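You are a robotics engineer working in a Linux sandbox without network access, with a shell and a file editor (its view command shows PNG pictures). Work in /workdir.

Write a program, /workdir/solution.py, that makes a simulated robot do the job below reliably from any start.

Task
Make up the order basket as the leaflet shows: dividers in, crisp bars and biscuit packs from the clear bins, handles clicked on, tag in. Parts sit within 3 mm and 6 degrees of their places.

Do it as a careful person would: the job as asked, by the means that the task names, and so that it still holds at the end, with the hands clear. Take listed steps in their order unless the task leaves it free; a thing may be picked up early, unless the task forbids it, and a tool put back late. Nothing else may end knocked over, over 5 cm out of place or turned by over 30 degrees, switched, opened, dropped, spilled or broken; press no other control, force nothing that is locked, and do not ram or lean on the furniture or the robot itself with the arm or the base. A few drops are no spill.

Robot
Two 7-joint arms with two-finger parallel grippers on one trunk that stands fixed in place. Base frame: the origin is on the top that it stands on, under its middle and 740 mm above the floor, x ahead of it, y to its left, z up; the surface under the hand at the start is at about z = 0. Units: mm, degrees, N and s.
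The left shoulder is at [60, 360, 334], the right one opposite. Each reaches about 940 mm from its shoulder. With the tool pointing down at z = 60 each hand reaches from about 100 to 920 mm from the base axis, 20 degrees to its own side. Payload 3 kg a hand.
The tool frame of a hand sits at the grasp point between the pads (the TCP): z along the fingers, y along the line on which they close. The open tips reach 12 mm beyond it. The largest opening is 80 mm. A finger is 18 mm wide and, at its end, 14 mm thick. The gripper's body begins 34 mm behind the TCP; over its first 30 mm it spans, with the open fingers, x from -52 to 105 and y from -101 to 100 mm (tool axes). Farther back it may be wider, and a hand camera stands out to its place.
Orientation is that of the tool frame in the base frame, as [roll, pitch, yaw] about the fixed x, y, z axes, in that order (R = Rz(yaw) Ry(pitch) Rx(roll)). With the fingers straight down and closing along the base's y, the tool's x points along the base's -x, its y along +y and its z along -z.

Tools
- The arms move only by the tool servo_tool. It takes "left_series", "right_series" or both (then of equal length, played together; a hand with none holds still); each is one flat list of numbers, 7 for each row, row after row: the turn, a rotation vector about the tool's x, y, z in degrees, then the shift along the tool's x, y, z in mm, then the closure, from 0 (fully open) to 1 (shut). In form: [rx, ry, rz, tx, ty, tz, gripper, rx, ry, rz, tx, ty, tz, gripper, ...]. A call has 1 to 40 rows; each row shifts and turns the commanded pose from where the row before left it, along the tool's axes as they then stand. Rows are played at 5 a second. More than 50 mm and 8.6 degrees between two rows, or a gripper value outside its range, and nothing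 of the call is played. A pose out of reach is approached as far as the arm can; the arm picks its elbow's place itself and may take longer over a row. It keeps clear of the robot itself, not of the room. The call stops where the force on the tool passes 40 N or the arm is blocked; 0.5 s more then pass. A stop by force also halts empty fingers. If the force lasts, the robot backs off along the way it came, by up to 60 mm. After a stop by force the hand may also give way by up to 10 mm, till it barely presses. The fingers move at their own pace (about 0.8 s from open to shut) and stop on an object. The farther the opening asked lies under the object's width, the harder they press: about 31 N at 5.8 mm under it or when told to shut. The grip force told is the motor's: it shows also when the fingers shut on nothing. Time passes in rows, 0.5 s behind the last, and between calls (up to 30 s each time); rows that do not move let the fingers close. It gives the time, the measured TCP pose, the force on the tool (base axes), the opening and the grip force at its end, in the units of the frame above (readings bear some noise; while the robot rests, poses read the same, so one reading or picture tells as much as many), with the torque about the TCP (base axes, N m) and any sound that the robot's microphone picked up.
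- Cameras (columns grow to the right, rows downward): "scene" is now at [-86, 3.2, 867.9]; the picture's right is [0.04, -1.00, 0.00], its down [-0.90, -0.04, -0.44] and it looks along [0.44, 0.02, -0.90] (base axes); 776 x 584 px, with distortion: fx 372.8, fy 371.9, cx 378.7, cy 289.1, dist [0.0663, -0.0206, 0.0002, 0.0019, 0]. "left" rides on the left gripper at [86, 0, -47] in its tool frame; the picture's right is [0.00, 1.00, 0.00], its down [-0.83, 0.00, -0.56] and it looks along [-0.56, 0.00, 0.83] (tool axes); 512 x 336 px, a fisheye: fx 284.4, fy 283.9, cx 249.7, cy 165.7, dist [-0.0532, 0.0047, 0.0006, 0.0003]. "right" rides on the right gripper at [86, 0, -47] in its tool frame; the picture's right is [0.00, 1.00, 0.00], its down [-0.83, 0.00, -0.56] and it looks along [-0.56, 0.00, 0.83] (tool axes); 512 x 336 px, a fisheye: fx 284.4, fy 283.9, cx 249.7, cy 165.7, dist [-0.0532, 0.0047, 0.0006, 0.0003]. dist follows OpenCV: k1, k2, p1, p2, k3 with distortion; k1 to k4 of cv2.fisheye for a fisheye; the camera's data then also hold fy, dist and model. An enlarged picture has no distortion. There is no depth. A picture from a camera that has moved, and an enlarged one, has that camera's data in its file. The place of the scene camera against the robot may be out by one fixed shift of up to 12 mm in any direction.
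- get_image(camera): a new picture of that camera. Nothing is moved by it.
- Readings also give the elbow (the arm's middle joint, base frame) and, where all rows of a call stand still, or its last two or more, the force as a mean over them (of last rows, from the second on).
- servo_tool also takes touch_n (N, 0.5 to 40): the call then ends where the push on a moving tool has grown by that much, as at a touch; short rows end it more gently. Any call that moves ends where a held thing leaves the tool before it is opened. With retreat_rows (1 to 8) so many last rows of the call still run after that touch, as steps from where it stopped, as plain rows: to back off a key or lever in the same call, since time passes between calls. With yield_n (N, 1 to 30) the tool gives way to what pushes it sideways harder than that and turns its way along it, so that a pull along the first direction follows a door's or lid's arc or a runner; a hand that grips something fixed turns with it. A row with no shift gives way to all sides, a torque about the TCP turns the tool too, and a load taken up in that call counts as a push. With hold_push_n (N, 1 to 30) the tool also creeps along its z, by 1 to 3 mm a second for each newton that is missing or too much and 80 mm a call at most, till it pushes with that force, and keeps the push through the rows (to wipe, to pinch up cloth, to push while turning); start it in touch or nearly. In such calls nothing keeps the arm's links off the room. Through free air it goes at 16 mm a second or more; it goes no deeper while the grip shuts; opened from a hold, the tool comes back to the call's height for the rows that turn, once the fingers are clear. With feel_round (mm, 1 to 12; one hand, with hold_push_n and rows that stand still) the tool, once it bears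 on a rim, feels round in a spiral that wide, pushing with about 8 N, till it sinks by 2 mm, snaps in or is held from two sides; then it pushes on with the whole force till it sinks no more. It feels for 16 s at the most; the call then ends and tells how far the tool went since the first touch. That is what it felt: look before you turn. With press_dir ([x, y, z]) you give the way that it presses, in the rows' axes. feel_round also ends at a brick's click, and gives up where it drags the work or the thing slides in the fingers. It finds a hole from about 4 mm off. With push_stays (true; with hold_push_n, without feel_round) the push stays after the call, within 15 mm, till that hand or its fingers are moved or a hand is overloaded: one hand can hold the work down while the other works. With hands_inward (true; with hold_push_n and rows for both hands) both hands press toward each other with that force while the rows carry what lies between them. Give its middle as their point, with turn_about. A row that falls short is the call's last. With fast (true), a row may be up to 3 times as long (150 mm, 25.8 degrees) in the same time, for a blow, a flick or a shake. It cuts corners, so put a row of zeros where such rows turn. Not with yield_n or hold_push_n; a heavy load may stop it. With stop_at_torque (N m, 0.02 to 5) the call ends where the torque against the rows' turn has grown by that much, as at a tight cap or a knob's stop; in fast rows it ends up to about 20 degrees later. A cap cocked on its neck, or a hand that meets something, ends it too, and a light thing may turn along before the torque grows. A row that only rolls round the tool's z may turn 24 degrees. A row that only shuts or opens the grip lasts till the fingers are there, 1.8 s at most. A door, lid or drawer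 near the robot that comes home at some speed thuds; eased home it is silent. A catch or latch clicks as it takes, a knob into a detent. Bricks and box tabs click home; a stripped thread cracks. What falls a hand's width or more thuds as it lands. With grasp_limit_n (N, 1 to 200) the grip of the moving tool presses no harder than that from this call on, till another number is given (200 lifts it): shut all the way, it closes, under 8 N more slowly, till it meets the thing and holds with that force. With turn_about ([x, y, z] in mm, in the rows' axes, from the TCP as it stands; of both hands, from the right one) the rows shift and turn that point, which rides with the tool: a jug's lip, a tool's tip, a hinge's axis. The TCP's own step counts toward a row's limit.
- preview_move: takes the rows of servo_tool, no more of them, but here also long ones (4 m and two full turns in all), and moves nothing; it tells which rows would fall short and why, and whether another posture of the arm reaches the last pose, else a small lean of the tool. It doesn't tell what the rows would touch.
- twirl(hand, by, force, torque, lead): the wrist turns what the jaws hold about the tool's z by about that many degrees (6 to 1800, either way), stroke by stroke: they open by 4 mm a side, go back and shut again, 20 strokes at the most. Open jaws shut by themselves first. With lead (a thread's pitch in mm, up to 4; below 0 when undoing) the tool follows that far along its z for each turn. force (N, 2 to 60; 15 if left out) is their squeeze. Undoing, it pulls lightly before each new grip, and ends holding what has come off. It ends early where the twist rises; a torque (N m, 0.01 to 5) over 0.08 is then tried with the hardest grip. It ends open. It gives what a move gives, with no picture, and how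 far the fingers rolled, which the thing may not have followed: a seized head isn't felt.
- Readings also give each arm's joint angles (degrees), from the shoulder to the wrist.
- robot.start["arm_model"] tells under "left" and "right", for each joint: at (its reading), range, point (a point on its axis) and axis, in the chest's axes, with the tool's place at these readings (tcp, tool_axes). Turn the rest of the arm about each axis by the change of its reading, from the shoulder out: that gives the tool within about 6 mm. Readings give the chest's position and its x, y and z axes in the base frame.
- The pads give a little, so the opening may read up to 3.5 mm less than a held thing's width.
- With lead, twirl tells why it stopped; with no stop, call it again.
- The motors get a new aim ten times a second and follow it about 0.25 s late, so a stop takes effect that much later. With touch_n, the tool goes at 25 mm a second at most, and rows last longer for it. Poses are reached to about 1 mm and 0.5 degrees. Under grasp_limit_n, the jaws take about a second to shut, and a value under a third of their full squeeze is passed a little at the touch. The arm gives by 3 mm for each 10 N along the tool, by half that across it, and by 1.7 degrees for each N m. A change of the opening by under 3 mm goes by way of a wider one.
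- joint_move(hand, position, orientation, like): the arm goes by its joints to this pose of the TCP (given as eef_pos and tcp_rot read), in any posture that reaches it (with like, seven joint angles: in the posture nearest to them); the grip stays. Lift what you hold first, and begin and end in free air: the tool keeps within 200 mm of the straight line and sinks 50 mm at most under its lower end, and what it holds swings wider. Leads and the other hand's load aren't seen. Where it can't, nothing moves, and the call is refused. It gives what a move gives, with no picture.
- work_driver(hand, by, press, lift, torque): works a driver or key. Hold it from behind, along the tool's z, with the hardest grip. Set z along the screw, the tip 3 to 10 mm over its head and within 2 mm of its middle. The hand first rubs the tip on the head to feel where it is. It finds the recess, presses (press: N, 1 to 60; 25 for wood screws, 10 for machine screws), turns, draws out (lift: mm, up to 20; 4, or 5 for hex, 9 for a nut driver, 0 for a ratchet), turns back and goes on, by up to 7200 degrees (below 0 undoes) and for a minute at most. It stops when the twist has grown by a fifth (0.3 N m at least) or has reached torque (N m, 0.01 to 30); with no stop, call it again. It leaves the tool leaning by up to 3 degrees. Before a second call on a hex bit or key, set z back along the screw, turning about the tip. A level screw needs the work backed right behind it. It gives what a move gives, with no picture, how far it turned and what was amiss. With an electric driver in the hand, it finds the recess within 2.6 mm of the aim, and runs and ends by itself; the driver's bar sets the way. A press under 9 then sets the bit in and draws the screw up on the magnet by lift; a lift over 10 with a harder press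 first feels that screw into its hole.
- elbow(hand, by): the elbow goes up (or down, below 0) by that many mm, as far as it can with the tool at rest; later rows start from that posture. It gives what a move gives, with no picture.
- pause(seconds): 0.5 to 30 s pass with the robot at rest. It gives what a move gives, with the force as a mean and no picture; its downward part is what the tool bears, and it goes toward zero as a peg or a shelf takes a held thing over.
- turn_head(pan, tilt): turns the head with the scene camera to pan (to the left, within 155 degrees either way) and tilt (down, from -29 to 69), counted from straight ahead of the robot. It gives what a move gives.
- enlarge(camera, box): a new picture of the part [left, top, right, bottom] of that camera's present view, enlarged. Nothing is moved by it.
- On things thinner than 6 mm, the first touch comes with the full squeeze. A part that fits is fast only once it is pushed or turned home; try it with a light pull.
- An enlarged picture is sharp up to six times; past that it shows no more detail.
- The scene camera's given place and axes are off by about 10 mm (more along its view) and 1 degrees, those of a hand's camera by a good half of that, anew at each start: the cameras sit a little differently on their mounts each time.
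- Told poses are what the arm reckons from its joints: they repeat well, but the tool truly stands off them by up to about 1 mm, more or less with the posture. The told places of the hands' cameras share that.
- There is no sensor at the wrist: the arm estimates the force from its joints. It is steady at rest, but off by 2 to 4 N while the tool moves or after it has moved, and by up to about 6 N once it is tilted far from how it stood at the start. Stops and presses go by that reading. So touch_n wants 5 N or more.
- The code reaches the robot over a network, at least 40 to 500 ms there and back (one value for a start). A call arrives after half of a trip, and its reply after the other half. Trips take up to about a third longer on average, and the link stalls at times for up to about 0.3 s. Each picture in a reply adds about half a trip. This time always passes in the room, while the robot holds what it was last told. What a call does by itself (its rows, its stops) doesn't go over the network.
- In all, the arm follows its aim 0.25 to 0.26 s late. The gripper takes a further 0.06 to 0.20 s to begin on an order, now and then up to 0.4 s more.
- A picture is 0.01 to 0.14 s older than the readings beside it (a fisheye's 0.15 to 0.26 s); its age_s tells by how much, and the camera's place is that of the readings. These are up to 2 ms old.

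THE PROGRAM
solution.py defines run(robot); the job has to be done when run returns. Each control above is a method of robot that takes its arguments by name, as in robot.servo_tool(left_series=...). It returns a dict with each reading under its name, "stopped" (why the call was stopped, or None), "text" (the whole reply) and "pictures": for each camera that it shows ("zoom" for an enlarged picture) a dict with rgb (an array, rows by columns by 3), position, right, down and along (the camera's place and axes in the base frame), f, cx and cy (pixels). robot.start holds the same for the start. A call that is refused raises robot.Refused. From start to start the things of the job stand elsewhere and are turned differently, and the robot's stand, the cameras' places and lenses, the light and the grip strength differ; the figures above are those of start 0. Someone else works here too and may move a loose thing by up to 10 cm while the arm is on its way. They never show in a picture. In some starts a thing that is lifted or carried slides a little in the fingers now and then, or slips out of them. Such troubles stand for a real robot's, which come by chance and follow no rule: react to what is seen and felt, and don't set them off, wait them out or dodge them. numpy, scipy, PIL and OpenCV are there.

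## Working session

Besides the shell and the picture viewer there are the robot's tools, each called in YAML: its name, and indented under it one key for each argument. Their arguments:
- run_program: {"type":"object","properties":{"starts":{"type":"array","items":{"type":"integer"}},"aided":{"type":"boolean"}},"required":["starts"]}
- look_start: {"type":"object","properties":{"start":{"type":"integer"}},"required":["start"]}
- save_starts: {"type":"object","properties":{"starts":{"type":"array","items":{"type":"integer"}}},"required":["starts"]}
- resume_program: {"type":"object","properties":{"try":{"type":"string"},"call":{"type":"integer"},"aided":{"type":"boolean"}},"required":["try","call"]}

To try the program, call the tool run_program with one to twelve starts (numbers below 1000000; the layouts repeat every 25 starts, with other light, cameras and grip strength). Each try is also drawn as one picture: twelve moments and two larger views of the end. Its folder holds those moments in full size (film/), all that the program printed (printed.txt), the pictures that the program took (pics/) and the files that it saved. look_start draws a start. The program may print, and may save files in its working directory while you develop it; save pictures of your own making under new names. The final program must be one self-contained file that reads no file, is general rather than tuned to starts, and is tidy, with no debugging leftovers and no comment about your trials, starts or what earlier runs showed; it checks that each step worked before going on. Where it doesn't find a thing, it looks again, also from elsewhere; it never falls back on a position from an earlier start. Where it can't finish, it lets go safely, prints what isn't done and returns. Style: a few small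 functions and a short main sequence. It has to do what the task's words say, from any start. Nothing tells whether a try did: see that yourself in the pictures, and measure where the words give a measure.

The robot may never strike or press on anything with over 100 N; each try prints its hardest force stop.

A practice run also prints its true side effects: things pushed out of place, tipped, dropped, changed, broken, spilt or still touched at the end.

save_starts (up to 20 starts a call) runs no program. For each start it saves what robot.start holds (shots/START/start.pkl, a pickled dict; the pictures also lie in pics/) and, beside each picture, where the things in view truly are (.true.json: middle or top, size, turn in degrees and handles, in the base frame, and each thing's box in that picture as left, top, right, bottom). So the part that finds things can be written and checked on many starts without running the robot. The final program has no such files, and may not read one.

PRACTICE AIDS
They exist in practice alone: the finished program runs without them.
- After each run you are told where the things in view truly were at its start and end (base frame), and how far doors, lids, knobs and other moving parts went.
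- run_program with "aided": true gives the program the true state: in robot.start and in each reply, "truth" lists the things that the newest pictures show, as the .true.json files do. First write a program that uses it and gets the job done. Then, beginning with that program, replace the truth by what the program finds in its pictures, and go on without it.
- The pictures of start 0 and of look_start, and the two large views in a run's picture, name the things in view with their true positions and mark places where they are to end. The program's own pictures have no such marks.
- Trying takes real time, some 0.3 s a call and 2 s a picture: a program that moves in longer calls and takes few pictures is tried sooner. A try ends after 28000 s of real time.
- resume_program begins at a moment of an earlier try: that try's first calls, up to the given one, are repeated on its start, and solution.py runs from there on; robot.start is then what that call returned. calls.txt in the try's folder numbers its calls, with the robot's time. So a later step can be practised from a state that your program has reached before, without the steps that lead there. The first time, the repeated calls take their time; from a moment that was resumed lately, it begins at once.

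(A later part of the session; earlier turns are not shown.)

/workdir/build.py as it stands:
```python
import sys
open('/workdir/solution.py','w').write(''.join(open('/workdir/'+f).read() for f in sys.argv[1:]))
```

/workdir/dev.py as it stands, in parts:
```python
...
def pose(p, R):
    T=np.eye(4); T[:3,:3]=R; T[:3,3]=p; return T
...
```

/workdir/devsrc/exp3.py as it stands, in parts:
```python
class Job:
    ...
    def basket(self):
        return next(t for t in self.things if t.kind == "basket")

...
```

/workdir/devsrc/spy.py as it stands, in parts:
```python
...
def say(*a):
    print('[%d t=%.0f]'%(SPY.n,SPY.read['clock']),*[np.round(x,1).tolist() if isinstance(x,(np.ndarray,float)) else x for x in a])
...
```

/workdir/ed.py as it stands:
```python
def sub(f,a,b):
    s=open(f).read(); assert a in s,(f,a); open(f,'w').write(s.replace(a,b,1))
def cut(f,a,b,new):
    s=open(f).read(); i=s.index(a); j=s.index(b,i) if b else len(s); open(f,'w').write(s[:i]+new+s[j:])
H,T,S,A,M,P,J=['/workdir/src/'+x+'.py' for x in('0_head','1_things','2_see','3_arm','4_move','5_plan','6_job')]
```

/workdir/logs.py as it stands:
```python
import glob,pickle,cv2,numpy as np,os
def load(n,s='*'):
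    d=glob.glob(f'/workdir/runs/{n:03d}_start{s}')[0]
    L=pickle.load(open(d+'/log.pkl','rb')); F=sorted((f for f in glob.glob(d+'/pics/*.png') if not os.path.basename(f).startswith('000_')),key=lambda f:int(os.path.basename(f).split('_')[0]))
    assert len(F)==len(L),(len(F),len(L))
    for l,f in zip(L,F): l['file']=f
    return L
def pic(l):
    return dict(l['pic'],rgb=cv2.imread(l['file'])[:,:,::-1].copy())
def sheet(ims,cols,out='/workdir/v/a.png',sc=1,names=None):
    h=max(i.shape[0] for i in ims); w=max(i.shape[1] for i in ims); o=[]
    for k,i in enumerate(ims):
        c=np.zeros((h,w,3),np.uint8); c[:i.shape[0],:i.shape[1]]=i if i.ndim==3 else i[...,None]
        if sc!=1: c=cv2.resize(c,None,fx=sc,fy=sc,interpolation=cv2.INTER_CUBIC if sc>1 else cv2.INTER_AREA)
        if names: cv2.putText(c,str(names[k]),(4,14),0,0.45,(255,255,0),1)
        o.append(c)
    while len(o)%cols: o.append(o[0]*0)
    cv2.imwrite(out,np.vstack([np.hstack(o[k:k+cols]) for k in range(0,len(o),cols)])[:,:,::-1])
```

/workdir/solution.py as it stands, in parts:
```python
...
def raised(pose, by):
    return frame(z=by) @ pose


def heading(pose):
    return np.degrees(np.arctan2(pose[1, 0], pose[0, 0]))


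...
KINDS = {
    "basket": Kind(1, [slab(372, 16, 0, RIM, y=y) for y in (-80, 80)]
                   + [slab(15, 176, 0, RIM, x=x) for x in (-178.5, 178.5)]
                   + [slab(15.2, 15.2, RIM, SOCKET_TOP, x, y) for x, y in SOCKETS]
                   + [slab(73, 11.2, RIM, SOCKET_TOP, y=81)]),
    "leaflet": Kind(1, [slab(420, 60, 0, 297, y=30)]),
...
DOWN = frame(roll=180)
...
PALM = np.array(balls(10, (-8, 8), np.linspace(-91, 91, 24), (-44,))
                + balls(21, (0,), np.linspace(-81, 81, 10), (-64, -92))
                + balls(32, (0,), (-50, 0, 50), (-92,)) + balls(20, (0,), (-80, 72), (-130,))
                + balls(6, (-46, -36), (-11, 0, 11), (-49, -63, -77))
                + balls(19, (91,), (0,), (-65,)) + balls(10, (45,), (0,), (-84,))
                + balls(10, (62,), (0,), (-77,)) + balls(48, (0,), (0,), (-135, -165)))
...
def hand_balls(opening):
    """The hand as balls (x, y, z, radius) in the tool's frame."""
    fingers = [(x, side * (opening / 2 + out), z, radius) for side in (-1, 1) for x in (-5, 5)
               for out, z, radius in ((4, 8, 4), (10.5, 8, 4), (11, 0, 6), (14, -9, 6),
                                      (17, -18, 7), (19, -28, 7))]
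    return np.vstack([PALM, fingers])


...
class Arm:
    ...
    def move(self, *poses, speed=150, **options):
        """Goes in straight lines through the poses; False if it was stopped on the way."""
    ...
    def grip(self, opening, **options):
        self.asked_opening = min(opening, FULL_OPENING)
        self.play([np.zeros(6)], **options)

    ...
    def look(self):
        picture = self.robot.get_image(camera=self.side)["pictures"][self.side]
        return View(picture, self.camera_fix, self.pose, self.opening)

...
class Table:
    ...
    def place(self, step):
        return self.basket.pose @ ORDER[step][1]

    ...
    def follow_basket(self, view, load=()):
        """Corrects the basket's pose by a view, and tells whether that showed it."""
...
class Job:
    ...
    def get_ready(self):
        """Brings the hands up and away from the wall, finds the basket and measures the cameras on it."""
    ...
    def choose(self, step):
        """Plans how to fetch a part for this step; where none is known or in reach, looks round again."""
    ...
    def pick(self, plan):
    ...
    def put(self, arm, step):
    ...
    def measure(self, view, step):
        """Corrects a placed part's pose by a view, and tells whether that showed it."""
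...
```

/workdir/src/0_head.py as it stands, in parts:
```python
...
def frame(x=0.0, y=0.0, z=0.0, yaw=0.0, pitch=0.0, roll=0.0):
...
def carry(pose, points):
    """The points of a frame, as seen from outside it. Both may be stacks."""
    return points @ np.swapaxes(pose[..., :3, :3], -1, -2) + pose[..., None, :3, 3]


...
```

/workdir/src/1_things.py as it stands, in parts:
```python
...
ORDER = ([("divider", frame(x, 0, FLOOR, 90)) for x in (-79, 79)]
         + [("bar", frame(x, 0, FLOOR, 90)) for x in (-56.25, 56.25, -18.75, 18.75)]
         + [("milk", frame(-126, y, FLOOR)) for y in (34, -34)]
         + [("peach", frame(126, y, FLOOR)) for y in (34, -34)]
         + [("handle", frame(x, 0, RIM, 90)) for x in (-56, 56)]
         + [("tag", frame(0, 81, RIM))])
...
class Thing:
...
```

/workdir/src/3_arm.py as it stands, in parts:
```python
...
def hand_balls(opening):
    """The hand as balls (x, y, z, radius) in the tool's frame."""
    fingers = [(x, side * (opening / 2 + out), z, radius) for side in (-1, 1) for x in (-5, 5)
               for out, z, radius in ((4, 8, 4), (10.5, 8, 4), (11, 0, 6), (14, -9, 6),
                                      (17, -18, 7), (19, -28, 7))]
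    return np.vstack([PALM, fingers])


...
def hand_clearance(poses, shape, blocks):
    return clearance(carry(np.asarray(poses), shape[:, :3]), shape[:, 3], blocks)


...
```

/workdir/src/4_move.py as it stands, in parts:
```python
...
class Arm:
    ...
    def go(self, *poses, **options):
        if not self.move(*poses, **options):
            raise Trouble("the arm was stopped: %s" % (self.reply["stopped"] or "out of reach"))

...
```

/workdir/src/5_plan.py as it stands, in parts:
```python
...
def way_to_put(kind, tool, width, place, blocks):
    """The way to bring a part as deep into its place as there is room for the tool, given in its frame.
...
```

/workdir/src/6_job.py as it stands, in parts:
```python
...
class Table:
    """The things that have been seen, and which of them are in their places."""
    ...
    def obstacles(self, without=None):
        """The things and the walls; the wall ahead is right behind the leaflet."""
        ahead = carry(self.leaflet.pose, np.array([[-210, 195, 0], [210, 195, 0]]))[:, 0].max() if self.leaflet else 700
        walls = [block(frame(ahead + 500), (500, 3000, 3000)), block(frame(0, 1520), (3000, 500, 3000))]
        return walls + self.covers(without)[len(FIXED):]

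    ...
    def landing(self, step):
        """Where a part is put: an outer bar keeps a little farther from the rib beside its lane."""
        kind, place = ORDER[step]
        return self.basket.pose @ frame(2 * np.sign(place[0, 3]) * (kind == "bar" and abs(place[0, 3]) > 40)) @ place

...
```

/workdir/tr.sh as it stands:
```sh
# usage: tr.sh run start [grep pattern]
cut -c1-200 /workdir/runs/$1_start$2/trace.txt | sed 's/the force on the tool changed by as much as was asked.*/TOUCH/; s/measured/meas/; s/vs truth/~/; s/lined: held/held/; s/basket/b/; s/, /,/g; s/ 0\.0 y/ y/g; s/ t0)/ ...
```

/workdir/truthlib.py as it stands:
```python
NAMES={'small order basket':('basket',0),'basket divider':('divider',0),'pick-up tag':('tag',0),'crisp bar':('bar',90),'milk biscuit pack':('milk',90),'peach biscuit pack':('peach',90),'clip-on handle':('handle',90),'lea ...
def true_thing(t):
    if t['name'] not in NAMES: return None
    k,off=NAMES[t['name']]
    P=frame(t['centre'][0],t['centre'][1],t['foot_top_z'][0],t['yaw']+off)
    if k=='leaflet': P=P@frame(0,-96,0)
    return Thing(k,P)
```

```bash
cd /workdir; ls runs | grep 019; sh tr.sh 019 103 | sed 's/the arm was stopped: //' | cut -c1-170 | tail -n +12
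```

```text
019_start100
019_start101
019_start102
019_start103
019_start104
019_start105
019_start106
019_start107
[72 t=179]   seen (-1.2 -0.0 y-0.3)
[79 t=193]   picked 3.8
[83 t=202]   held 0.68/0.86/0.84 (-1.1 0.5 y0.3) slid [0.0,0.0,-0.3] pitch 0.0 b 0.99/0.83/0.79 (-0.5 -0.5 y0.3) fall 0 tilt 0 cam 180/0
[85 t=206]   held 0.67/0.94/0.81 (-0.4 -0.5 y0.3) slid [0.0,0.0,-0.3] pitch 0.0 b 0.69/0.91/0.88 (-0.8 -0.6 y0.3) fall 0 tilt 0 cam 180/0
[88 t=219]   lowered True (0,0) [-2.2,0.2,0.0] [-1.4,0.1,-0.1]
[92 t=225]   meas divider True 1.00/0.83/0.32 [-0.4,-0.8,0.8] yaw 0.5 ~ (-0.8 0.2 0.8 y0.3) b 1.00/0.85/0.81 (-0.4 -0.5 y-0.1)
[92 t=225] PICK bar [322.2,47.6] right cost 9.5 [45.0,27.0] 30 30 (0,0,0)
[96 t=251]   seen (0.0 0.3 -2.0 y0.4)
[103 t=266]   picked 29.8
[106 t=272]   held 0.31/0.92/0.87 (-0.6 -0.2 -0.8 y-0.1 t24) slid [-0.6,-0.1,0.9] pitch -0.9 b 0.97/0.83/0.77 (-0.1 -0.3 y-0.2) fall 31 tilt 24 cam 180/-1
Step 3: stopped in row 4 (right hand): TOUCH
[113 t=291]   held 0.31/0.90/0.85 (-2.0 -0.5 -0.6 y0.0 t23) slid [-0.2,-0.2,1.0] pitch -1.3 b 0.96/0.82/0.77 (-0.1 -0.3 y-0.2) fall 31 tilt 24 cam 180/-1
Step 3: stopped in row 4 (right hand): TOUCH
[120 t=309]   held 0.31/0.91/0.87 (-0.6 -0.4 -0.4 y0.1 t23) slid [0.0,-0.3,0.8] pitch -1.7 b 0.93/0.83/0.77 (0.1 -0.2 y-0.2) fall 31 tilt 24 cam 180/-1
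Step 3: stopped in row 4 (right hand): TOUCH
[127 t=327]   held 0.31/0.92/0.88 (-1.0 0.1 -1.3 y0.0 t23) slid [0.3,-0.4,0.7] pitch -2.1 b 0.90/0.84/0.76 (0.2 -0.9 y-0.2) fall 33 tilt 24 cam 180/-1
[134 t=343]   meas bar True 1.00/0.77/0.72 [-2.6,2.5,-0.1] yaw 2.3 ~ (-0.4 0.8 -0.1 y0.1) b 0.97/0.86/0.77 (-0.1 -0.1 y-0.2)
[134 t=343]   draw 2
[144 t=366]   meas bar True 0.89/0.93/0.92 [-1.2,3.9,-0.3] yaw -0.1 ~ (-0.4 0.8 -0.3 y-0.3) b 0.69/0.76/0.66 (0.3 -0.4 y-0.2)
[144 t=366]   draw 2
[154 t=388]   meas bar True 0.89/0.92/0.91 [-0.9,3.5,-0.3] yaw 0.3 ~ (-1.7 0.5 -0.3 y0.0) b 0.69/0.78/0.67 (0.2 -1.1 y-0.3)
[154 t=388]   draw 2
[164 t=410]   meas bar True 0.89/0.93/0.91 [-0.7,3.4,-0.3] yaw -0.7 ~ (-0.9 0.3 -0.3 y0.0) b 0.69/0.78/0.67 (0.3 -0.5 y-0.3)
[164 t=410]   draw 2
[174 t=431]   meas bar True 0.92/0.79/0.75 [-0.5,0.2,-0.1] yaw -0.0 ~ (-0.6 0.1 -0.1 y-0.3) b 0.79/0.81/0.77 (0.4 -0.4 y-0.2)
[174 t=431] PICK bar [315.1,-68.2] right cost 9.8 [45.0,27.0] 15 30 (180,0,0)
[179 t=448]   seen (0.7 -1.1 -2.0 y-0.4)
[186 t=461]   picked 29.4
[189 t=467]   held 0.33/0.65/0.54 (-0.5 -0.7 -1.3 y-0.9 t18) slid [0.5,0.0,0.8] pitch 0.8 b 0.79/0.82/0.76 (-0.6 -1.3 y-0.2) fall 33 tilt 24 cam 0/-1
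Step 4: stopped in row 4 (right hand): TOUCH
[196 t=483]   held 0.33/0.61/0.54 (-0.8 0.2 -0.8 y-1.3 t23) slid [0.8,0.1,0.9] pitch 1.0 b 0.81/0.82/0.74 (-0.3 -1.3 y-0.2) fall 35 tilt 24 cam 0/-1
Step 4: stopped in row 4 (right hand): TOUCH
[203 t=500]   held 0.34/0.60/0.54 (0.6 -0.2 -0.4 y-1.4 t23) slid [0.8,0.2,0.9] pitch 1.0 b 0.81/0.84/0.76 (-0.6 0.4 y-0.2) fall 35 tilt 24 cam 0/-1
Step 4: stopped in row 4 (right hand): TOUCH
[210 t=517]   held 0.34/0.63/0.54 (-1.0 -0.7 -0.9 y-1.3 t23) slid [1.0,0.2,0.9] pitch 1.2 b 0.81/0.83/0.75 (-0.6 -1.0 y-0.2) fall 35 tilt 18 cam 0/-1
[217 t=531]   meas bar True 1.00/0.80/0.68 [-3.0,-6.0,-0.0] yaw 1.0 ~ (0.1 -0.1 -0.0 y0.8) b 0.85/0.82/0.76 (-0.2 -0.7 y-0.2)
[217 t=531]   draw 3
[226 t=551]   meas bar True 0.91/0.72/0.66 [0.2,-4.7,-0.2] yaw 1.4 ~ (0.5 -0.8 -0.2 y0.1) b 0.78/0.83/0.83 (-0.2 -0.5 y-0.3)
[226 t=551]   draw 3
[235 t=569]   meas bar True 0.89/0.73/0.68 [0.5,-3.4,-0.1] yaw -0.0 ~ (0.5 -0.9 -0.1 y-0.3) b 0.77/0.82/0.81 (0.3 -0.8 y-0.3)
[235 t=569]   draw 3
[244 t=586]   meas bar True 0.89/0.74/0.69 [0.6,-2.9,-0.1] yaw 0.5 ~ (-0.4 -0.1 -0.1 y0.2) b 0.77/0.81/0.78 (-0.0 -0.7 y-0.3)
[244 t=586]   draw 3
[253 t=604]   meas bar True 0.92/0.94/0.92 [-0.0,-0.7,-0.0] yaw -0.5 ~ (-0.1 -0.8 -0.0 y0.3) b 0.79/0.84/0.82 (-0.2 -0.8 y-0.3)
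[253 t=604] PICK bar [154.8,-125.0] right cost 5.6 [-45.0,27.0] 15 30 (0,0,0)
[258 t=619]   seen (1.0 -0.6 2.0 y-0.2)
[265 t=632]   picked 29.4
[269 t=639]   held 0.86/0.91/0.90 (0.4 0.1 0.5 y-0.4 t12) slid [-0.2,0.1,-2.5] pitch -0.5 b 0.58/0.71/0.57 (-0.4 0.4 y-0.1) fall 9 tilt 12 cam 180/1
[276 t=655]   meas bar True 0.87/0.79/0.78 [-6.7,0.5,-0.0] yaw -1.8 ~ (-1.0 -0.3 -0.0 y-1.9) b 0.79/0.79/0.77 (0.4 -0.0 y-0.1)
[276 t=655]   draw 4
[285 t=675]   meas bar True 0.92/0.79/0.75 [-4.7,-0.7,-0.1] yaw 0.1 ~ (-0.9 0.2 -0.1 y-0.0) b 0.80/0.81/0.76 (-0.2 0.1 y-0.2)
[285 t=675]   draw 4
[294 t=693]   meas bar True 0.92/0.84/0.81 [-3.9,-0.8,-0.0] yaw 0.7 ~ (-1.3 -0.2 -0.0 y-0.4) b 0.80/0.80/0.77 (0.2 -0.1 y-0.1)
[294 t=693]   draw 4
[303 t=710]   meas bar True 0.94/0.80/0.76 [-0.4,0.2,-0.0] yaw -0.5 ~ (-0.8 -0.0 -0.0 y-0.6) b 0.79/0.79/0.76 (-0.1 -0.1 y-0.2)
[303 t=710] PICK bar [312.5,-122.8] right cost 7.4 [45.0,27.0] 15 30 (180,0,10)
[307 t=723]   seen (-0.2 -1.3 -2.0 y0.2)
[314 t=737]   picked 30.4
[317 t=742]   held 0.31/0.85/0.81 (1.4 1.2 0.4 y-3.2 t31) slid [-2.1,-3.6,1.6] pitch -0.3 b 0.89/0.85/0.77 (-0.0 -0.2 y-0.2) fall 33 tilt 30 cam 0/-1
[324 t=756]   meas bar True 1.00/0.73/0.71 [6.2,-0.1,0.0] yaw 1.3 ~ (-1.1 -0.7 y0.1) b 0.98/0.87/0.77 (0.0 -0.5 y-0.2)
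[324 t=756]   draw 5
[333 t=775]   meas bar True 0.91/0.76/0.75 [1.6,1.6,-0.0] yaw 0.3 ~ (-0.1 0.3 -0.0 y0.0) b 0.77/0.82/0.78 (-0.4 0.0 y-0.2)
[333 t=775]   draw 5
[342 t=793]   meas bar True 0.91/0.70/0.66 [-0.4,-0.5,-0.0] yaw -2.5 ~ (-0.2 0.2 -0.0 y-2.8) b 0.77/0.82/0.78 (-0.4 -0.0 y-0.3)
[342 t=793] PICK milk [183.0,-852.1] right cost 6.0 [0.0,30.0] 0 47 (180,0,0)
[347 t=804]   seen (-3.3 0.1 2.0 y0.0)
[354 t=818]   picked 47.0
[359 t=828]   held 1.00/0.91/0.88 (-0.9 -0.4 -0.4 y-0.8) slid [-2.3,0.1,-1.7] pitch -0.3 b 0.38/0.73/0.56 (-0.1 0.1 y-0.2) fall 46 tilt 0 cam 180/0
[366 t=840]   meas milk True 0.98/0.75/0.67 [-0.4,-0.5,0.2] yaw 1.5 ~ (-0.3 0.0 0.2 y1.4) b 0.39/0.74/0.57 (-0.4 0.3 y-0.2)
[366 t=840] PICK milk [144.7,-751.3] right cost 7.7 [0.0,30.0] 45 47 (180,0,0)
[372 t=854]   seen (1.5 -0.8 2.0 y1.1)
[379 t=868]   picked 47.0
[383 t=877]   held 0.85/0.62/0.31 (2.0 1.0 -0.5 y-0.1) slid [1.8,0.0,-2.9] pitch 2.9 b 0.57/0.84/0.71 (1.5 0.7 y-0.3) fall 46 tilt 0 cam 180/0
[390 t=890]   meas milk True 1.00/0.59/0.50 [7.9,0.6,0.1] yaw 1.6 ~ (0.4 0.4 0.1 y1.3) b 0.63/0.93/0.90 (0.1 0.3 y-0.3)
[390 t=890]   draw 7
[399 t=912]   meas milk True 1.00/0.69/0.66 [7.5,0.3,0.2] yaw -1.1 ~ (0.8 0.2 0.2 y0.8) b 0.41/0.69/0.58 (-0.3 0.8 y-0.1)
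[399 t=912]   draw 7
[408 t=932]   meas milk True 1.00/0.75/0.71 [4.4,1.0,0.2] yaw -0.1 ~ (0.9 -0.2 0.2 y0.8) b 0.42/0.70/0.58 (0.1 0.7 y-0.1)
[408 t=932]   draw 7
[417 t=953]   meas milk True 1.00/0.61/0.53 [2.1,1.3,0.2] yaw -1.3 ~ (0.5 -0.2 0.2 y-0.4) b 0.40/0.69/0.58 (-0.1 0.5 y-0.1)
[417 t=953]   draw 7
[426 t=974]   meas milk True 1.00/0.69/0.67 [1.1,1.6,0.2] yaw 1.6 ~ (0.3 -0.6 0.2 y1.5) b 0.40/0.69/0.58 (-0.2 0.7 y-0.1)
[426 t=974] PICK peach [344.1,-766.6] right cost 5.4 [0.0,30.0] 0 47 (180,0,0)
[431 t=985]   seen (-0.9 0.4 -2.0 y0.4)
[438 t=999]   picked 47.0
[442 t=1006]   held 1.00/0.78/0.65 (0.1 0.4 0.1 y0.3) slid [-0.8,0.1,2.3] pitch -1.6 b 0.45/0.98/0.96 (-0.6 0.6 y-0.3) fall 50 tilt 0 cam 180/0
[449 t=1018]   meas peach True 1.00/0.80/0.63 [-0.4,-11.5,0.2] yaw 3.9 ~ (-1.1 -0.8 0.2 y-0.2) b 0.88/0.87/0.79 (-1.4 -1.2 y-0.2)
[449 t=1018]   draw 8
[458 t=1039]   meas peach True 1.00/0.82/0.69 [0.7,-1.3,0.1] yaw 0.6 ~ (-0.8 -1.0 0.1 y0.4) b 0.73/0.94/0.92 (-1.1 -0.4 y-0.2)
[458 t=1039] PICK peach [92.9,-522.3] right cost 8.5 [0.0,30.0] 45 47 (180,0,0)
[463 t=1050]   seen (1.3 -0.3 2.0 y0.3)
[470 t=1064]   picked 47.0
[473 t=1069]   held 0.87/0.94/0.90 (-1.5 -0.4 1.2 y-0.1) slid [3.3,-0.0,-1.3] pitch 1.7 b 0.57/0.95/0.93 (-2.0 -0.7 y-0.3) fall 46 tilt 0 cam 0/0
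[480 t=1081]   meas peach True 1.00/0.75/0.73 [1.0,-0.9,0.2] yaw 0.4 ~ (0.3 0.2 0.2 y0.2) b 0.63/0.93/0.89 (-1.3 -0.7 y-0.2)
[480 t=1081] PICK handle [544.3,-727.2] right cost 2.8 [16.0,87.0] 30 10 (180,0,0)
[487 t=1097]   seen (-0.9 -0.3 y0.7)
[494 t=1109]   picked 9.6
[498 t=1116]   held 0.45/0.98/0.87 (-0.7 1.2 -0.0 y-0.2) slid [0.0,0.0,0.3] pitch 0.0 b 0.96/0.88/0.77 (-0.2 -0.3 y-0.2) fall -0 tilt 0 cam 0/-1
[500 t=1119]   held 0.45/0.98/0.87 (-1.1 0.2 -0.0 y-0.2) slid [0.0,0.0,0.3] pitch 0.0 b 0.68/0.82/0.78 (-0.6 0.8 y-0.2) fall -0 tilt 0 cam 0/-1
   [502 servo_tool t=1125] {'stopped': 'stopped in row 13 (right hand): TOUCH','heard': 'snap'}
[503 t=1127]   lowered True (0,0) [0.3,-0.2,0.3] [-3.5,0.7,-1.2]
[507 t=1132]   meas handle True 1.00/0.99/0.86 [-0.1,-0.3,-1.9] yaw 0.1 ~ (-0.2 -0.3 -1.9 y-0.3) b 0.96/0.88/0.77 (-0.0 -0.5 y0.6)
[507 t=1132] PICK handle [491.2,-37.6] right cost 2.3 [16.0,87.0] 30 10 (0,0,0)
[513 t=1144]   seen (0.6 -0.5 y0.2)
[520 t=1157]   picked 9.6
[523 t=1162]   held 0.46/0.97/0.84 (0.1 -0.7 y-0.4) slid [0.0,0.0,-0.2] pitch -0.0 b 0.92/0.86/0.76 (-0.6 -1.2 y0.6) fall 0 tilt 0 cam 180/-1
[525 t=1165]   held 0.45/0.98/0.87 (0.6 0.4 y-0.4) slid [0.0,0.0,-0.2] pitch -0.0 b 0.60/0.88/0.88 (-0.9 -0.8 y0.6) fall 0 tilt 0 cam 180/-1
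   [527 servo_tool t=1171] {'stopped': 'stopped in row 13 (right hand): TOUCH','heard': 'snap'}
[528 t=1173]   lowered True (0,0) [0.3,0.1,0.1] [-3.0,-0.7,1.4]
[532 t=1178]   meas handle True 1.00/0.98/0.94 [-0.2,0.1,-2.1] yaw 0.1 ~ (-1.0 -0.1 -2.1 y-0.2) b 0.91/0.84/0.77 (-0.5 -0.6 y-0.3)
[532 t=1178] PICK tag [456.2,-374.5] right cost 0.9 [6.0,47.0] 0 4 (0,0,0)
[538 t=1192]   seen (-1.0 0.6 y-0.1)
[545 t=1205]   picked 3.5
[548 t=1210]   held 0.53/0.97/0.94 (-0.5 -0.6 y-0.3) slid [0.0,0.0,-0.1] pitch -0.0 b 0.53/0.79/0.48 (-0.6 0.3 y-0.3) fall 0 tilt 0 cam 0/-1
[550 t=1212]   held 0.58/0.38/0.36 (-0.5 -0.7 y-0.3) slid [0.0,0.0,-0.1] pitch -0.0 b 0.23/0.63/0.50 (0.8 -0.1 y-0.4) fall 0 tilt 0 cam 0/-1
[552 t=1218]   lowered True (0,0) [0.2,0.4,0.0] [-0.8,-0.1,1.5]
[556 t=1223]   meas tag True 0.59/0.86/0.78 [-0.3,0.1,0.2] yaw 0.1 ~ (-0.3 -0.0 0.2 y-0.4) b 0.48/0.57/0.46 (0.8 -0.1 y0.6)
The b is made up.
[560 t=1235] end; cpu 167.4
```

```bash
cd /workdir && sed 's/, /,/g' runs/019_start106/trace.txt | grep -E "REFUSED|PICK|Step|stock|stopped" | cut -c1-300
```

```text
[57 t=101] stock ['right','left'] bas(172,62)0.00 lea(516,97)0.28 han(437,-246)1.45 han(413,440)0.83 bar(289,383)1.38 bar(528,415)0.73 bar(241,530)0.70 bar(324,622)0.49 pea(115,-206)1.73 pea(248,-356)1.07 mil(333,44)3.01 mil(319,-179)1.23 tag(425,95)0.88 div(423,-39)0.81 div(430,230)0.67
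[57 t=101] PICK divider [423.1,-39.0] right cost 1.1 [0.0,62.0] 0 4 (0,0,0)
   [80 servo_tool t=147] {'stopped': 'stopped in row 16 (right hand): TOUCH'}
[84 t=152] PICK divider [429.3,231.6] right cost 0.8 [0.0,62.0] 0 4 (0,0,0)
   [104 servo_tool t=189] {'stopped': 'stopped in row 16 (right hand): TOUCH'}
[108 t=194] PICK bar [287.9,388.0] right cost 7.7 [45.0,27.0] 0 30 (0,0,0)
   REFUSED joint_move {'hand': '','position': [285.5,343.1,227.0],'orientation': [-180.0,0.0,-93.1],'like': [73.8,40.3,-2.2,74.8,1.6,64.9,-15.6]} from [67.5,6.1,4.8,116.4,-0.5,57.6,-58.8] it found no way there; nothing moved
Step 3: the move was refused: it found no way there; nothing moved
[112 t=204] PICK bar [287.9,388.0] right cost 9.7 [-45.0,27.0] 0 30 (180,0,0)
   REFUSED joint_move {'hand': '','position': [285.5,343.1,227.0],'orientation': [180.0,0.0,86.9],'like': [56.9,42.4,22.0,74.2,-16.1,66.4,-186.9]} from [63.7,20.3,12.7,77.4,-6.1,83.4,-125.0] it found no way there; nothing moved
Step 3: the move was refused: it found no way there; nothing moved
[116 t=214] PICK bar [324.3,622.4] left cost 9.8 [45.0,27.0] 15 30 (180,0,0)
[167 t=311] PICK bar [528.1,412.8] left cost 8.2 [-45.0,27.0] 0 30 (180,0,0)
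[212 t=395] PICK bar [288.2,383.4] right cost 3.6 [-45.0,27.0] 15 30 (180,0,0)
   REFUSED joint_move {'hand': '','position': [281.4,295.0,227.0],'orientation': [180.0,-15.0,85.6],'like': [42.3,28.2,31.2,104.7,-16.5,37.1,-185.0]} from [40.7,14.1,24.2,105.1,-11.6,46.8,-168.0] it found no way there; nothing moved
Step 5: the move was refused: it found no way there; nothing moved
[218 t=409] PICK bar [240.5,529.2] left cost 5.3 [-45.0,27.0] 15 30 (0,0,0)
[251 t=478] PICK bar [289.6,383.3] right cost 5.8 [45.0,27.0] 0 30 (0,15,0)
   REFUSED joint_move {'hand': '','position': [286.6,338.4,227.0],'orientation': [-180.0,0.0,-108.8],'like': [68.7,39.4,4.6,76.3,-3.3,64.3,2.4]} from [34.2,7.3,18.1,44.8,-6.8,71.4,-10.3] it found no way there; nothing moved
Step 6: the move was refused: it found no way there; nothing moved
[259 t=504] PICK bar [289.6,383.3] right cost 6.3 [-45.0,27.0] 15 30 (180,15,0)
   REFUSED joint_move {'hand': '','position': [272.5,297.1,227.0],'orientation': [180.0,-15.0,71.2],'like': [66.2,24.4,6.4,105.7,-4.8,35.1,-176.0]} from [34.0,7.4,18.1,44.4,-6.3,71.6,-10.9] it found no way there; nothing moved
Step 6: the move was refused: it found no way there; nothing moved
[262 t=515] PICK bar [289.6,383.3] right cost 7.4 [-45.0,27.0] 0 30 (180,15,0)
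   REFUSED joint_move {'hand': '','position': [286.6,338.4,227.0],'orientation': [180.0,0.0,71.2],'like': [77.5,39.7,-7.6,76.1,5.4,64.6,-181.9]} from [34.5,8.4,18.3,42.7,-7.0,72.3,-10.8] it found no way there; nothing moved
Step 6: the move was refused: it found no way there; nothing moved
[265 t=528] PICK bar [289.6,383.3] left cost 7.8 [45.0,27.0] -30 30 (180,0,0)
   [276 servo_tool t=563] {'stopped': 'stopped in row 5 (left hand): TOUCH'}
   [279 servo_tool t=567] {'stopped': 'stopped in row 5 (left hand): TOUCH'}
   [282 servo_tool t=571] {'stopped': 'stopped in row 5 (left hand): TOUCH'}
Step 6: something is in the way of the fingers
```

```bash
cd /workdir && ls -la runs/019_start100 runs/019_start104; cat runs/019_start103/push.txt | cut -c1-700 | head -30; cat > t24.py <<'EOF'
from vlib import *
L=load(19,103)
for c in (106,189):
    l=[l for l in L if l['n']==c][0]; T=Table(); th=[Thing(k,p) for k,p in l['extra']['things']]; T.basket=th[0]; T.leaflet=th[1]; T.placed={k:Thing(ORDER[k][0],p) for k,p in l['extra']['placed'].items()}
    step=len(T.placed); turn=180 if c==106 else 0
    w=way_to_put('bar',inv(l['extra']['held'][1]),30,T.landing(step)@frame(yaw=turn),T.obstacles()); low=w.poses[0]
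    print('low in basket',(inv(T.basket.pose)@low)[:3].round(2).tolist())
    hb=hand_balls(30); d=[hand_clearance(low,b[None],T.obstacles()) for b in hb]
    for i in np.argsort(d)[:7]: print('  ',hb[i],round(float(d[i]),1),carry(inv(T.basket.pose)@low,hb[i:i+1,:3])[0])
EOF
python3 t24.py
```

```text
runs/019_start100:
total 84
drwxr-xr-x  4 agent agent  4096 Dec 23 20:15 .
drwxr-xr-x 36 agent agent  4096 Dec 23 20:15 ..
drwxr-xr-x  2 agent agent  4096 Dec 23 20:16 .link
drwxr-xr-x  2 agent agent  4096 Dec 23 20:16 pics
-rw-r--r--  1 agent agent     0 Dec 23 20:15 printed.txt
-rw-r--r--  1 agent agent 68522 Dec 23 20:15 solution.py

runs/019_start104:
total 84
drwxr-xr-x  4 agent agent  4096 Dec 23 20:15 .
drwxr-xr-x 36 agent agent  4096 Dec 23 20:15 ..
drwxr-xr-x  2 agent agent  4096 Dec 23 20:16 .link
drwxr-xr-x  2 agent agent  4096 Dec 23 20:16 pics
-rw-r--r--  1 agent agent     0 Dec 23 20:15 printed.txt
-rw-r--r--  1 agent agent 68522 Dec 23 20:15 solution.py
low in basket [[-0.0, -1.0, -0.0, -58.25], [-0.59, 0.0, -0.81, -26.58], [0.81, 0.0, -0.59, 77.65]]
   [-5. 26.  0.  6.] -1.2 [-84.25 -23.64  73.6 ]
   [-5. 29. -9.  6.] 0.6 [-87.25 -16.36  78.89]
   [ 5. 29. -9.  6.] 3.1 [-87.25 -22.24  86.98]
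   [ -5.  32. -18.   7.] 3.1 [-90.25  -9.08  84.18]
   [ 5. 26.  0.  6.] 3.8 [-84.25 -29.52  81.69]
   [-5. 19.  8.  4.] 3.9 [-77.25 -30.12  68.9 ]
   [-5.  25.5  8.   4. ] 4.5 [-83.75 -30.12  68.9 ]
low in basket [[-0.0, -1.0, -0.0, 58.25], [-0.84, 0.0, -0.54, -32.42], [0.54, 0.0, -0.84, 76.35]]
   [ -5. -29.  -9.   6.] 1.0 [ 87.25 -23.32  81.17]
   [ -5. -19.   8.   4.] 2.3 [ 77.25 -32.58  66.92]
   [ -5. -26.   0.   6.] 2.3 [ 84.25 -28.22  73.63]
   [ -5.  -25.5   8.    4. ] 2.7 [ 83.75 -32.58  66.92]
   [ -5. -32. -18.   7.] 5.4 [ 90.25 -18.42  88.72]
   [  5. -19.   8.   4.] 7.8 [ 77.25 -40.97  72.36]
   [  5.  -25.5   8.    4. ] 8.0 [ 83.75 -40.97  72.36]cat: runs/019_start103/push.txt: No such file or directory
```

```bash
cd /workdir && python3 - <<'EOF'
from ed import *
cut(A,'''    fingers = [(x, side''','''    return np.vstack([PALM''','''    section = [(out, z) for z, outs in ((7.5, (4.5, 10)), (1.5, (4.5, 12)), (-4.5, (5, 14)), (-10.5, (9, 16)),
                                        (-17, (13, 19)), (-23, (15, 21)), (-29, (15, 22))) for out in outs]
    fingers = [(x, side * (opening / 2 + out), z, 4.5) for side, x, (out, z) in product((-1, 1), (-5, 5), section)]
''')
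EOF
cat > exp/draws.py <<'EOF'

def run(robot):
    job=Job(robot); job.get_ready(); T=job.table
    for step in (6,4):
        job.pick(job.choose(step)); job.put(job.arm,step); arm=job.arm; thing=T.placed[step]
        def meas():
            v=arm.look(); T.follow_basket(v); ok=Job.measure(job,v,step); return (inv(T.place(step))@thing.pose)[:2,3].copy()
        top=2*KINDS[thing.kind].solids[0][0][2]
        now=meas(); sgn=-1
        home=arm.aim.copy(); yaw0=round((heading(inv(thing.pose)@arm.aim@DOWN))/90)*90
        for pitch,roll,mode in ((0,0,'h6'),(0,0,'h10'),(0,0,'t'),(10,0,'h6'),(10,0,'h10'),(10,0,'t'),(25,0,'h6'),(25,0,'h10'),(25,0,'t'),(0,10,'h6'),(0,10,'h10'),(0,10,'t'),(0,0,'o6'),(25,0,'o6'))[:14 if step==6 else 12]:
            d=np.array([5.0*sgn,0]) if step==4 else np.array([3.0,4.0])*sgn; sgn=-sgn
            tool=frame(0,0,top+np.sin(np.radians([pitch,abs(roll)]))@[9,14],yaw0)@DOWN@frame(pitch=pitch,roll=roll)@frame(z=-12)
            low=thing.pose@tool
            arm.grip(12 if mode[0]=='o' else 0,grasp_limit_n=200)
            arm.move(raised(low,120),raised(low,25)); f0=arm.force.copy()
            goal=thing.pose@frame(*d)@tool
            if mode=='t':
                ok=arm.move(raised(low,4),speed=50); ok=arm.move(raised(low,-6),speed=10,touch_n=6); z1=arm.pose[2,3]-low[2,3]; f1=arm.force[2]-f0[2]
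                arm.move(raised(arm.pose,-1.5),raised(goal,arm.pose[2,3]-goal[2,3]-1.5),speed=10)
            else:
                arm.move(raised(low,1),speed=25,touch_n=6); z1=arm.pose[2,3]-low[2,3]; f1=arm.force[2]-f0[2]
                arm.move(*[arm.aim]*3,raised(goal,arm.aim[2,3]-goal[2,3]),speed=10,hold_push_n=int(mode[1:]))
            z2=arm.pose[2,3]-low[2,3]; f2=arm.force-f0; went=thing.pose[:3,:3].T@(arm.pose[:3,3]-low[:3,3])
            arm.aim=arm.pose; arm.move(raised(arm.aim,25),speed=50); arm.move(raised(arm.aim,100),home)
            new=meas(); say('DRAW',thing.kind,pitch,roll,mode,'want',d,'went',went[:2],'moved',new-now,'z',float(z1),float(z2),'f0',f0,'f',float(f1),f2); now=new
EOF
python3 build.py src/[0-9]_*.py truthlib.py devsrc/trace.py exp/draws.py devsrc/spy.py; python3 -c "exec(open('solution.py').read())"
```

```text
(no output)
```

run_program:
  starts: [100,107]
  aided: true

```text
start 100: the program ran to its end; ended at 339 s after 192 calls; force stops 0; side effects: none; picture: runs/020_start100/film.png
truly, at the start (base frame, mm): small order basket middle [317.0, 69.0, 39.0], turned -89.0 degrees; basket divider middle [468.0, 197.0, 46.0], turned -82.0 degrees; basket divider middle [505.0, -71.0, 46.0], turned -82.0 degrees; pick-up tag middle [486.0, 63.0, 34.0], turned -82.0 degrees; crisp bar middle [334.0, 496.0, 18.0], turned -87.0 degrees; crisp bar middle [335.0, 439.0, 18.0], turned -90.0 degrees; crisp bar middle [336.0, 382.0, 18.0], turned -88.0 degrees; crisp bar middle [132.0, 185.0, 14.0], turned 161.0 degrees; milk biscuit pack middle [93.0, 8.0, 15.0], turned 176.0 degrees; milk biscuit pack middle [309.0, -261.0, 19.0], turned -92.0 degrees; peach biscuit pack middle [219.0, -345.0, 19.0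], turned -92.0 degrees; peach biscuit pack middle [619.0, -248.0, 15.0], turned -60.0 degrees; clip-on handle middle [465.0, 430.0, 53.0], turned 5.0 degrees; clip-on handle middle [450.0, -266.0, 53.0], turned -4.0 degrees; leaflet middle [660.0, 52.0, 133.0], turned -89.0 degrees; left handle holder middle [465.0, 430.0, 10.0], turned -85.0 degrees
truly, at the end (base frame, mm): small order basket middle [317.0, 69.0, 39.0], turned -89.0 degrees; basket divider middle [468.0, 197.0, 46.0], turned -82.0 degrees; basket divider middle [505.0, -71.0, 46.0], turned -82.0 degrees; pick-up tag middle [486.0, 63.0, 34.0], turned -82.0 degrees; crisp bar middle [334.0, 496.0, 18.0], turned -87.0 degrees; crisp bar middle [335.0, 439.0, 18.0], turned -90.0 degrees; crisp bar middle [336.0, 382.0, 18.0], turned -88.0 degrees; crisp bar middle [132.0, 185.0, 14.0], turned 161.0 degrees; milk biscuit pack middle [93.0, 8.0, 15.0], turned 176.0 degrees; milk biscuit pack middle [351.0, 186.0, 19.0], turned 1.0 degrees; peach biscuit pack middle [219.0, -345.0, 19.0], turned -92.0 degrees; peach biscuit pack middle [619.0, -248.0, 15.0], turned -60.0 degrees; clip-on handle middle [465.0, 430.0, 53.0], turned 5.0 degrees; clip-on handle middle [450.0, -266.0, 53.0], turned -4.0 degrees
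Traceback (most recent call last):
  File "solution.py", line 721, in travel
    reply = self.robot.joint_move(hand=self.side, position=self.aim[:3, 3].tolist(),
  File "solution.py", line 1377, in call
    try: r=f(**kw)
           ~^^^^^^
Refused: it found no way there; nothing moved

During handling of the above exception, another exception occurred:

Traceback (most recent call last):
  File "solution.py", line 1397, in run
    try: _run(SPY)
         ~~~~^^^^^
  File "solution.py", line 1344, in run
    job.pick(job.choose(step)); job.put(job.arm,step); arm=job.arm; thing=T.placed[step]
    ~~~~~~~~^^^^^^^^^^^^^^^^^^
  File "solution.py", line 1301, in g
    r=f(self,*a,**k)
  File "solution.py", line 1103, in pick
    self.hover(arm, plan.way, thing)
    ~~~~~~~~~~^^^^^^^^^^^^^^^^^^^^^^
  File "solution.py", line 1059, in hover
    arm.travel(found[0], blocks, way.poses[-1])
    ~~~~~~~~~~^^^^^^^^^^^^^^^^^^^^^^^^^^^^^^^^^
  File "solution.py", line 725, in travel
    raise Trouble("the move was refused: %s" % refusal)
<run_path>.Trouble: the move was refused: it found no way there; nothing moved
Traceback (most recent call last):
  File "solution.py", line 721, in travel
  File "solution.py", line 1377, in call
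Traceback (most recent call last):
  File "solution.py", line 1397, in run
  File "solution.py", line 1344, in run
  File "solution.py", line 1301, in g
  File "solution.py", line 1103, in pick
  File "solution.py", line 1059, in hover
  File "solution.py", line 725, in travel

start 107: the program ran to its end; ended at 134 s after 56 calls; force stops 0; side effects: none; picture: runs/020_start107/film.png
truly, at the start (base frame, mm): small order basket middle [322.0, -36.0, 39.0], turned -89.0 degrees; basket divider middle [502.0, 75.0, 46.0], turned -97.0 degrees; basket divider middle [468.0, -193.0, 46.0], turned -97.0 degrees; pick-up tag middle [485.0, -59.0, 34.0], turned -97.0 degrees; crisp bar middle [345.0, 406.0, 18.0], turned -90.0 degrees; crisp bar middle [342.0, 350.0, 18.0], turned -93.0 degrees; crisp bar middle [340.0, 293.0, 18.0], turned -91.0 degrees; crisp bar middle [338.0, 236.0, 18.0], turned -94.0 degrees; milk biscuit pack middle [139.0, -190.0, 15.0], turned 178.0 degrees; milk biscuit pack middle [302.0, -378.0, 19.0], turned 45.0 degrees; peach biscuit pack middle [324.0, -527.0, 15.0], turned -106.0 degrees; peach biscuit pack middle [604.0, -394.0, 15.0], turned 23.0 degrees; clip-on handle middle [529.0, 316.0, 53.0], turned 2.0 degrees; clip-on handle middle [446.0, -389.0, 53.0], turned 0.0 degrees; leaflet middle [661.0, -55.0, 133.0], turned -92.0 degrees; left handle holder middle [529.0, 316.0, 10.0], turned -88.0 degrees
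truly, at the end (base frame, mm): small order basket middle [322.0, -36.0, 39.0], turned -89.0 degrees; basket divider middle [502.0, 75.0, 46.0], turned -97.0 degrees; basket divider middle [468.0, -193.0, 46.0], turned -97.0 degrees; pick-up tag middle [485.0, -59.0, 34.0], turned -97.0 degrees; crisp bar middle [345.0, 406.0, 18.0], turned -90.0 degrees; crisp bar middle [342.0, 350.0, 18.0], turned -93.0 degrees; crisp bar middle [340.0, 293.0, 18.0], turned -91.0 degrees; crisp bar middle [338.0, 236.0, 18.0], turned -94.0 degrees; milk biscuit pack middle [139.0, -190.0, 15.0], turned 178.0 degrees; milk biscuit pack middle [302.0, -378.0, 19.0], turned 45.0 degrees; peach biscuit pack middle [324.0, -527.0, 15.0], turned -106.0 degrees; peach biscuit pack middle [604.0, -394.0, 15.0], turned 23.0 degrees; clip-on handle middle [529.0, 316.0, 53.0], turned 2.0 degrees; clip-on handle middle [446.0, -389.0, 53.0], turned 0.0 degrees; low biscuit pack bin middle [310.0, -360.0, 18.0], turned -90.0 degrees; right handle holder middle [446.0, -389.0, 10.0], turned -90.0 degrees
Traceback (most recent call last):
  File "solution.py", line 721, in travel
    reply = self.robot.joint_move(hand=self.side, position=self.aim[:3, 3].tolist(),
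  File "solution.py", line 1377, in call
    try: r=f(**kw)
           ~^^^^^^
Refused: it found no way there; nothing moved

During handling of the above exception, another exception occurred:

Traceback (most recent call last):
  File "solution.py", line 1397, in run
    try: _run(SPY)
         ~~~~^^^^^
  File "solution.py", line 1344, in run
    job.pick(job.choose(step)); job.put(job.arm,step); arm=job.arm; thing=T.placed[step]
    ~~~~~~~~^^^^^^^^^^^^^^^^^^
  File "solution.py", line 1301, in g
    r=f(self,*a,**k)
  File "solution.py", line 1103, in pick
    self.hover(arm, plan.way, thing)
    ~~~~~~~~~~^^^^^^^^^^^^^^^^^^^^^^
  File "solution.py", line 1059, in hover
    arm.travel(found[0], blocks, way.poses[-1])
    ~~~~~~~~~~^^^^^^^^^^^^^^^^^^^^^^^^^^^^^^^^^
  File "solution.py", line 725, in travel
    raise Trouble("the move was refused: %s" % refusal)
<run_path>.Trouble: the move was refused: it found no way there; nothing moved
Traceback (most recent call last):
  File "solution.py", line 721, in travel
  File "solution.py", line 1377, in call
Traceback (most recent call last):
  File "solution.py", line 1397, in run
  File "solution.py", line 1344, in run
  File "solution.py", line 1301, in g
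  File "solution.py", line 1103, in pick
  File "solution.py", line 1059, in hover
  File "solution.py", line 725, in travel
```

```bash
cd /workdir; sed 's/, /,/g' runs/020_start100/trace.txt | grep -E "DRAW|REFUSED|PICK" | cut -c1-250;  sed 's/, /,/g' runs/020_start107/trace.txt | grep -E "DRAW|REFUSED|PICK" | cut -c1-250; head -c 1500 runs/020_start100/push.txt
```

```text
[60 t=108] PICK milk [307.8,-261.4] left cost 5.1 [0.0,30.0] 0 47 (0,0,0)
[89 t=182] DRAW milk 0 0 h6 want [-3.0,-4.0] went [-2.4,-3.0] moved [-2.2,-3.2] z 0.4 -0.1 f0 [-0.4,-1.1,0.7] f -0.9 [1.8,-1.6,6.8]
[96 t=193] DRAW milk 0 0 h10 want [3.0,4.0] went [3.7,3.0] moved [3.7,4.1] z -0.3 -0.6 f0 [1.7,1.1,0.2] f -1.0 [-1.5,1.6,8.3]
[104 t=203] DRAW milk 0 0 t want [-3.0,-4.0] went [-2.4,-2.4] moved [-1.8,-3.1] z -0.7 -0.4 f0 [1.2,-1.9,0.9] f -1.1 [0.5,-0.8,4.9]
[111 t=213] DRAW milk 10 0 h6 want [3.0,4.0] went [2.0,2.5] moved [2.3,4.3] z -0.3 -1.1 f0 [-0.3,-0.1,-1.2] f 2.9 [-1.4,1.8,7.3]
[118 t=222] DRAW milk 10 0 h10 want [-3.0,-4.0] went [-2.3,-2.7] moved [-2.1,-2.9] z -1.3 -1.3 f0 [0.3,-1.0,0.0] f 1.0 [1.7,1.1,8.2]
[126 t=232] DRAW milk 10 0 t want [3.0,4.0] went [2.8,3.9] moved [4.3,6.0] z -1.5 -1.3 f0 [-1.1,-0.1,1.1] f -1.3 [0.7,-0.1,0.9]
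[133 t=243] DRAW milk 25 0 h6 want [-3.0,-4.0] went [-3.3,-2.8] moved [-3.3,-3.4] z -0.5 -1.6 f0 [1.3,-1.0,1.8] f -0.5 [0.3,-1.0,4.2]
[140 t=254] DRAW milk 25 0 h10 want [3.0,4.0] went [1.1,1.9] moved [1.7,3.0] z 0.1 -2.1 f0 [0.6,0.0,0.0] f 0.4 [-5.1,1.0,10.8]
[148 t=265] DRAW milk 25 0 t want [-3.0,-4.0] went [-2.0,-3.5] moved [-0.2,-4.2] z -2.1 -2.3 f0 [0.7,0.4,0.3] f -0.2 [-1.3,-0.1,5.6]
[155 t=275] DRAW milk 0 10 h6 want [3.0,4.0] went [2.4,2.6] moved [2.9,3.0] z -0.6 -2.6 f0 [0.2,0.0,-1.2] f 2.3 [-2.1,1.7,9.0]
[162 t=284] DRAW milk 0 10 h10 want [-3.0,-4.0] went [-2.5,-4.2] moved [-1.9,-3.4] z -1.2 -3.0 f0 [-0.5,-0.7,-0.6] f 2.3 [3.1,-0.7,6.3]
[170 t=295] DRAW milk 0 10 t want [3.0,4.0] went [3.4,3.2] moved [3.8,3.9] z -3.0 -3.1 f0 [0.3,-1.2,0.9] f -0.3 [-3.6,3.4,6.2]
[177 t=305] DRAW milk 0 0 o6 want [-3.0,-4.0] went [-2.6,-3.2] moved [-2.7,-3.8] z -0.5 -3.2 f0 [-0.3,-1.2,1.5] f -2.4 [2.2,-0.8,2.6]
[184 t=316] DRAW milk 25 0 o6 want [3.0,4.0] went [0.2,2.3] moved [2.0,2.9] z -1.9 -3.7 f0 [-0.5,-1.2,1.8] f -0.5 [-2.5,2.0,6.1]
[184 t=316] PICK bar [335.8,382.4] right cost 1.1 [20.0,28.0] 0 30 (180,0,0)
   REFUSED joint_move {'hand': '','position': [315.8,381.5,228.0],'orientation': [-180.0,0.0,-177.3],'like': [70.6,53.9,0.7,50.9,-0.6,75.2,68.5]} from [34.2,17.1,24.1,28.5,-13.0,78.6,44.0] it found no way there; nothing moved
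[53 t=100] PICK milk [302.0,-379.4] left cost 4.1 [0.0,30.0] 0 47 (0,0,0)
   REFUSED joint_move {'hand': '','position': [302.0,-379.4,230.0],'orientation': [180.0,0.0,134.6],'like': [71.7,51.3,0.3,55.2,-0.2,73.5,26.5]} from [61.2,20.3,1.6,92.6,10.5,69.0,51.1] it found no way there; nothing movedhead: cannot open 'runs/020_start100/push.txt' for reading: No such file or directory
```

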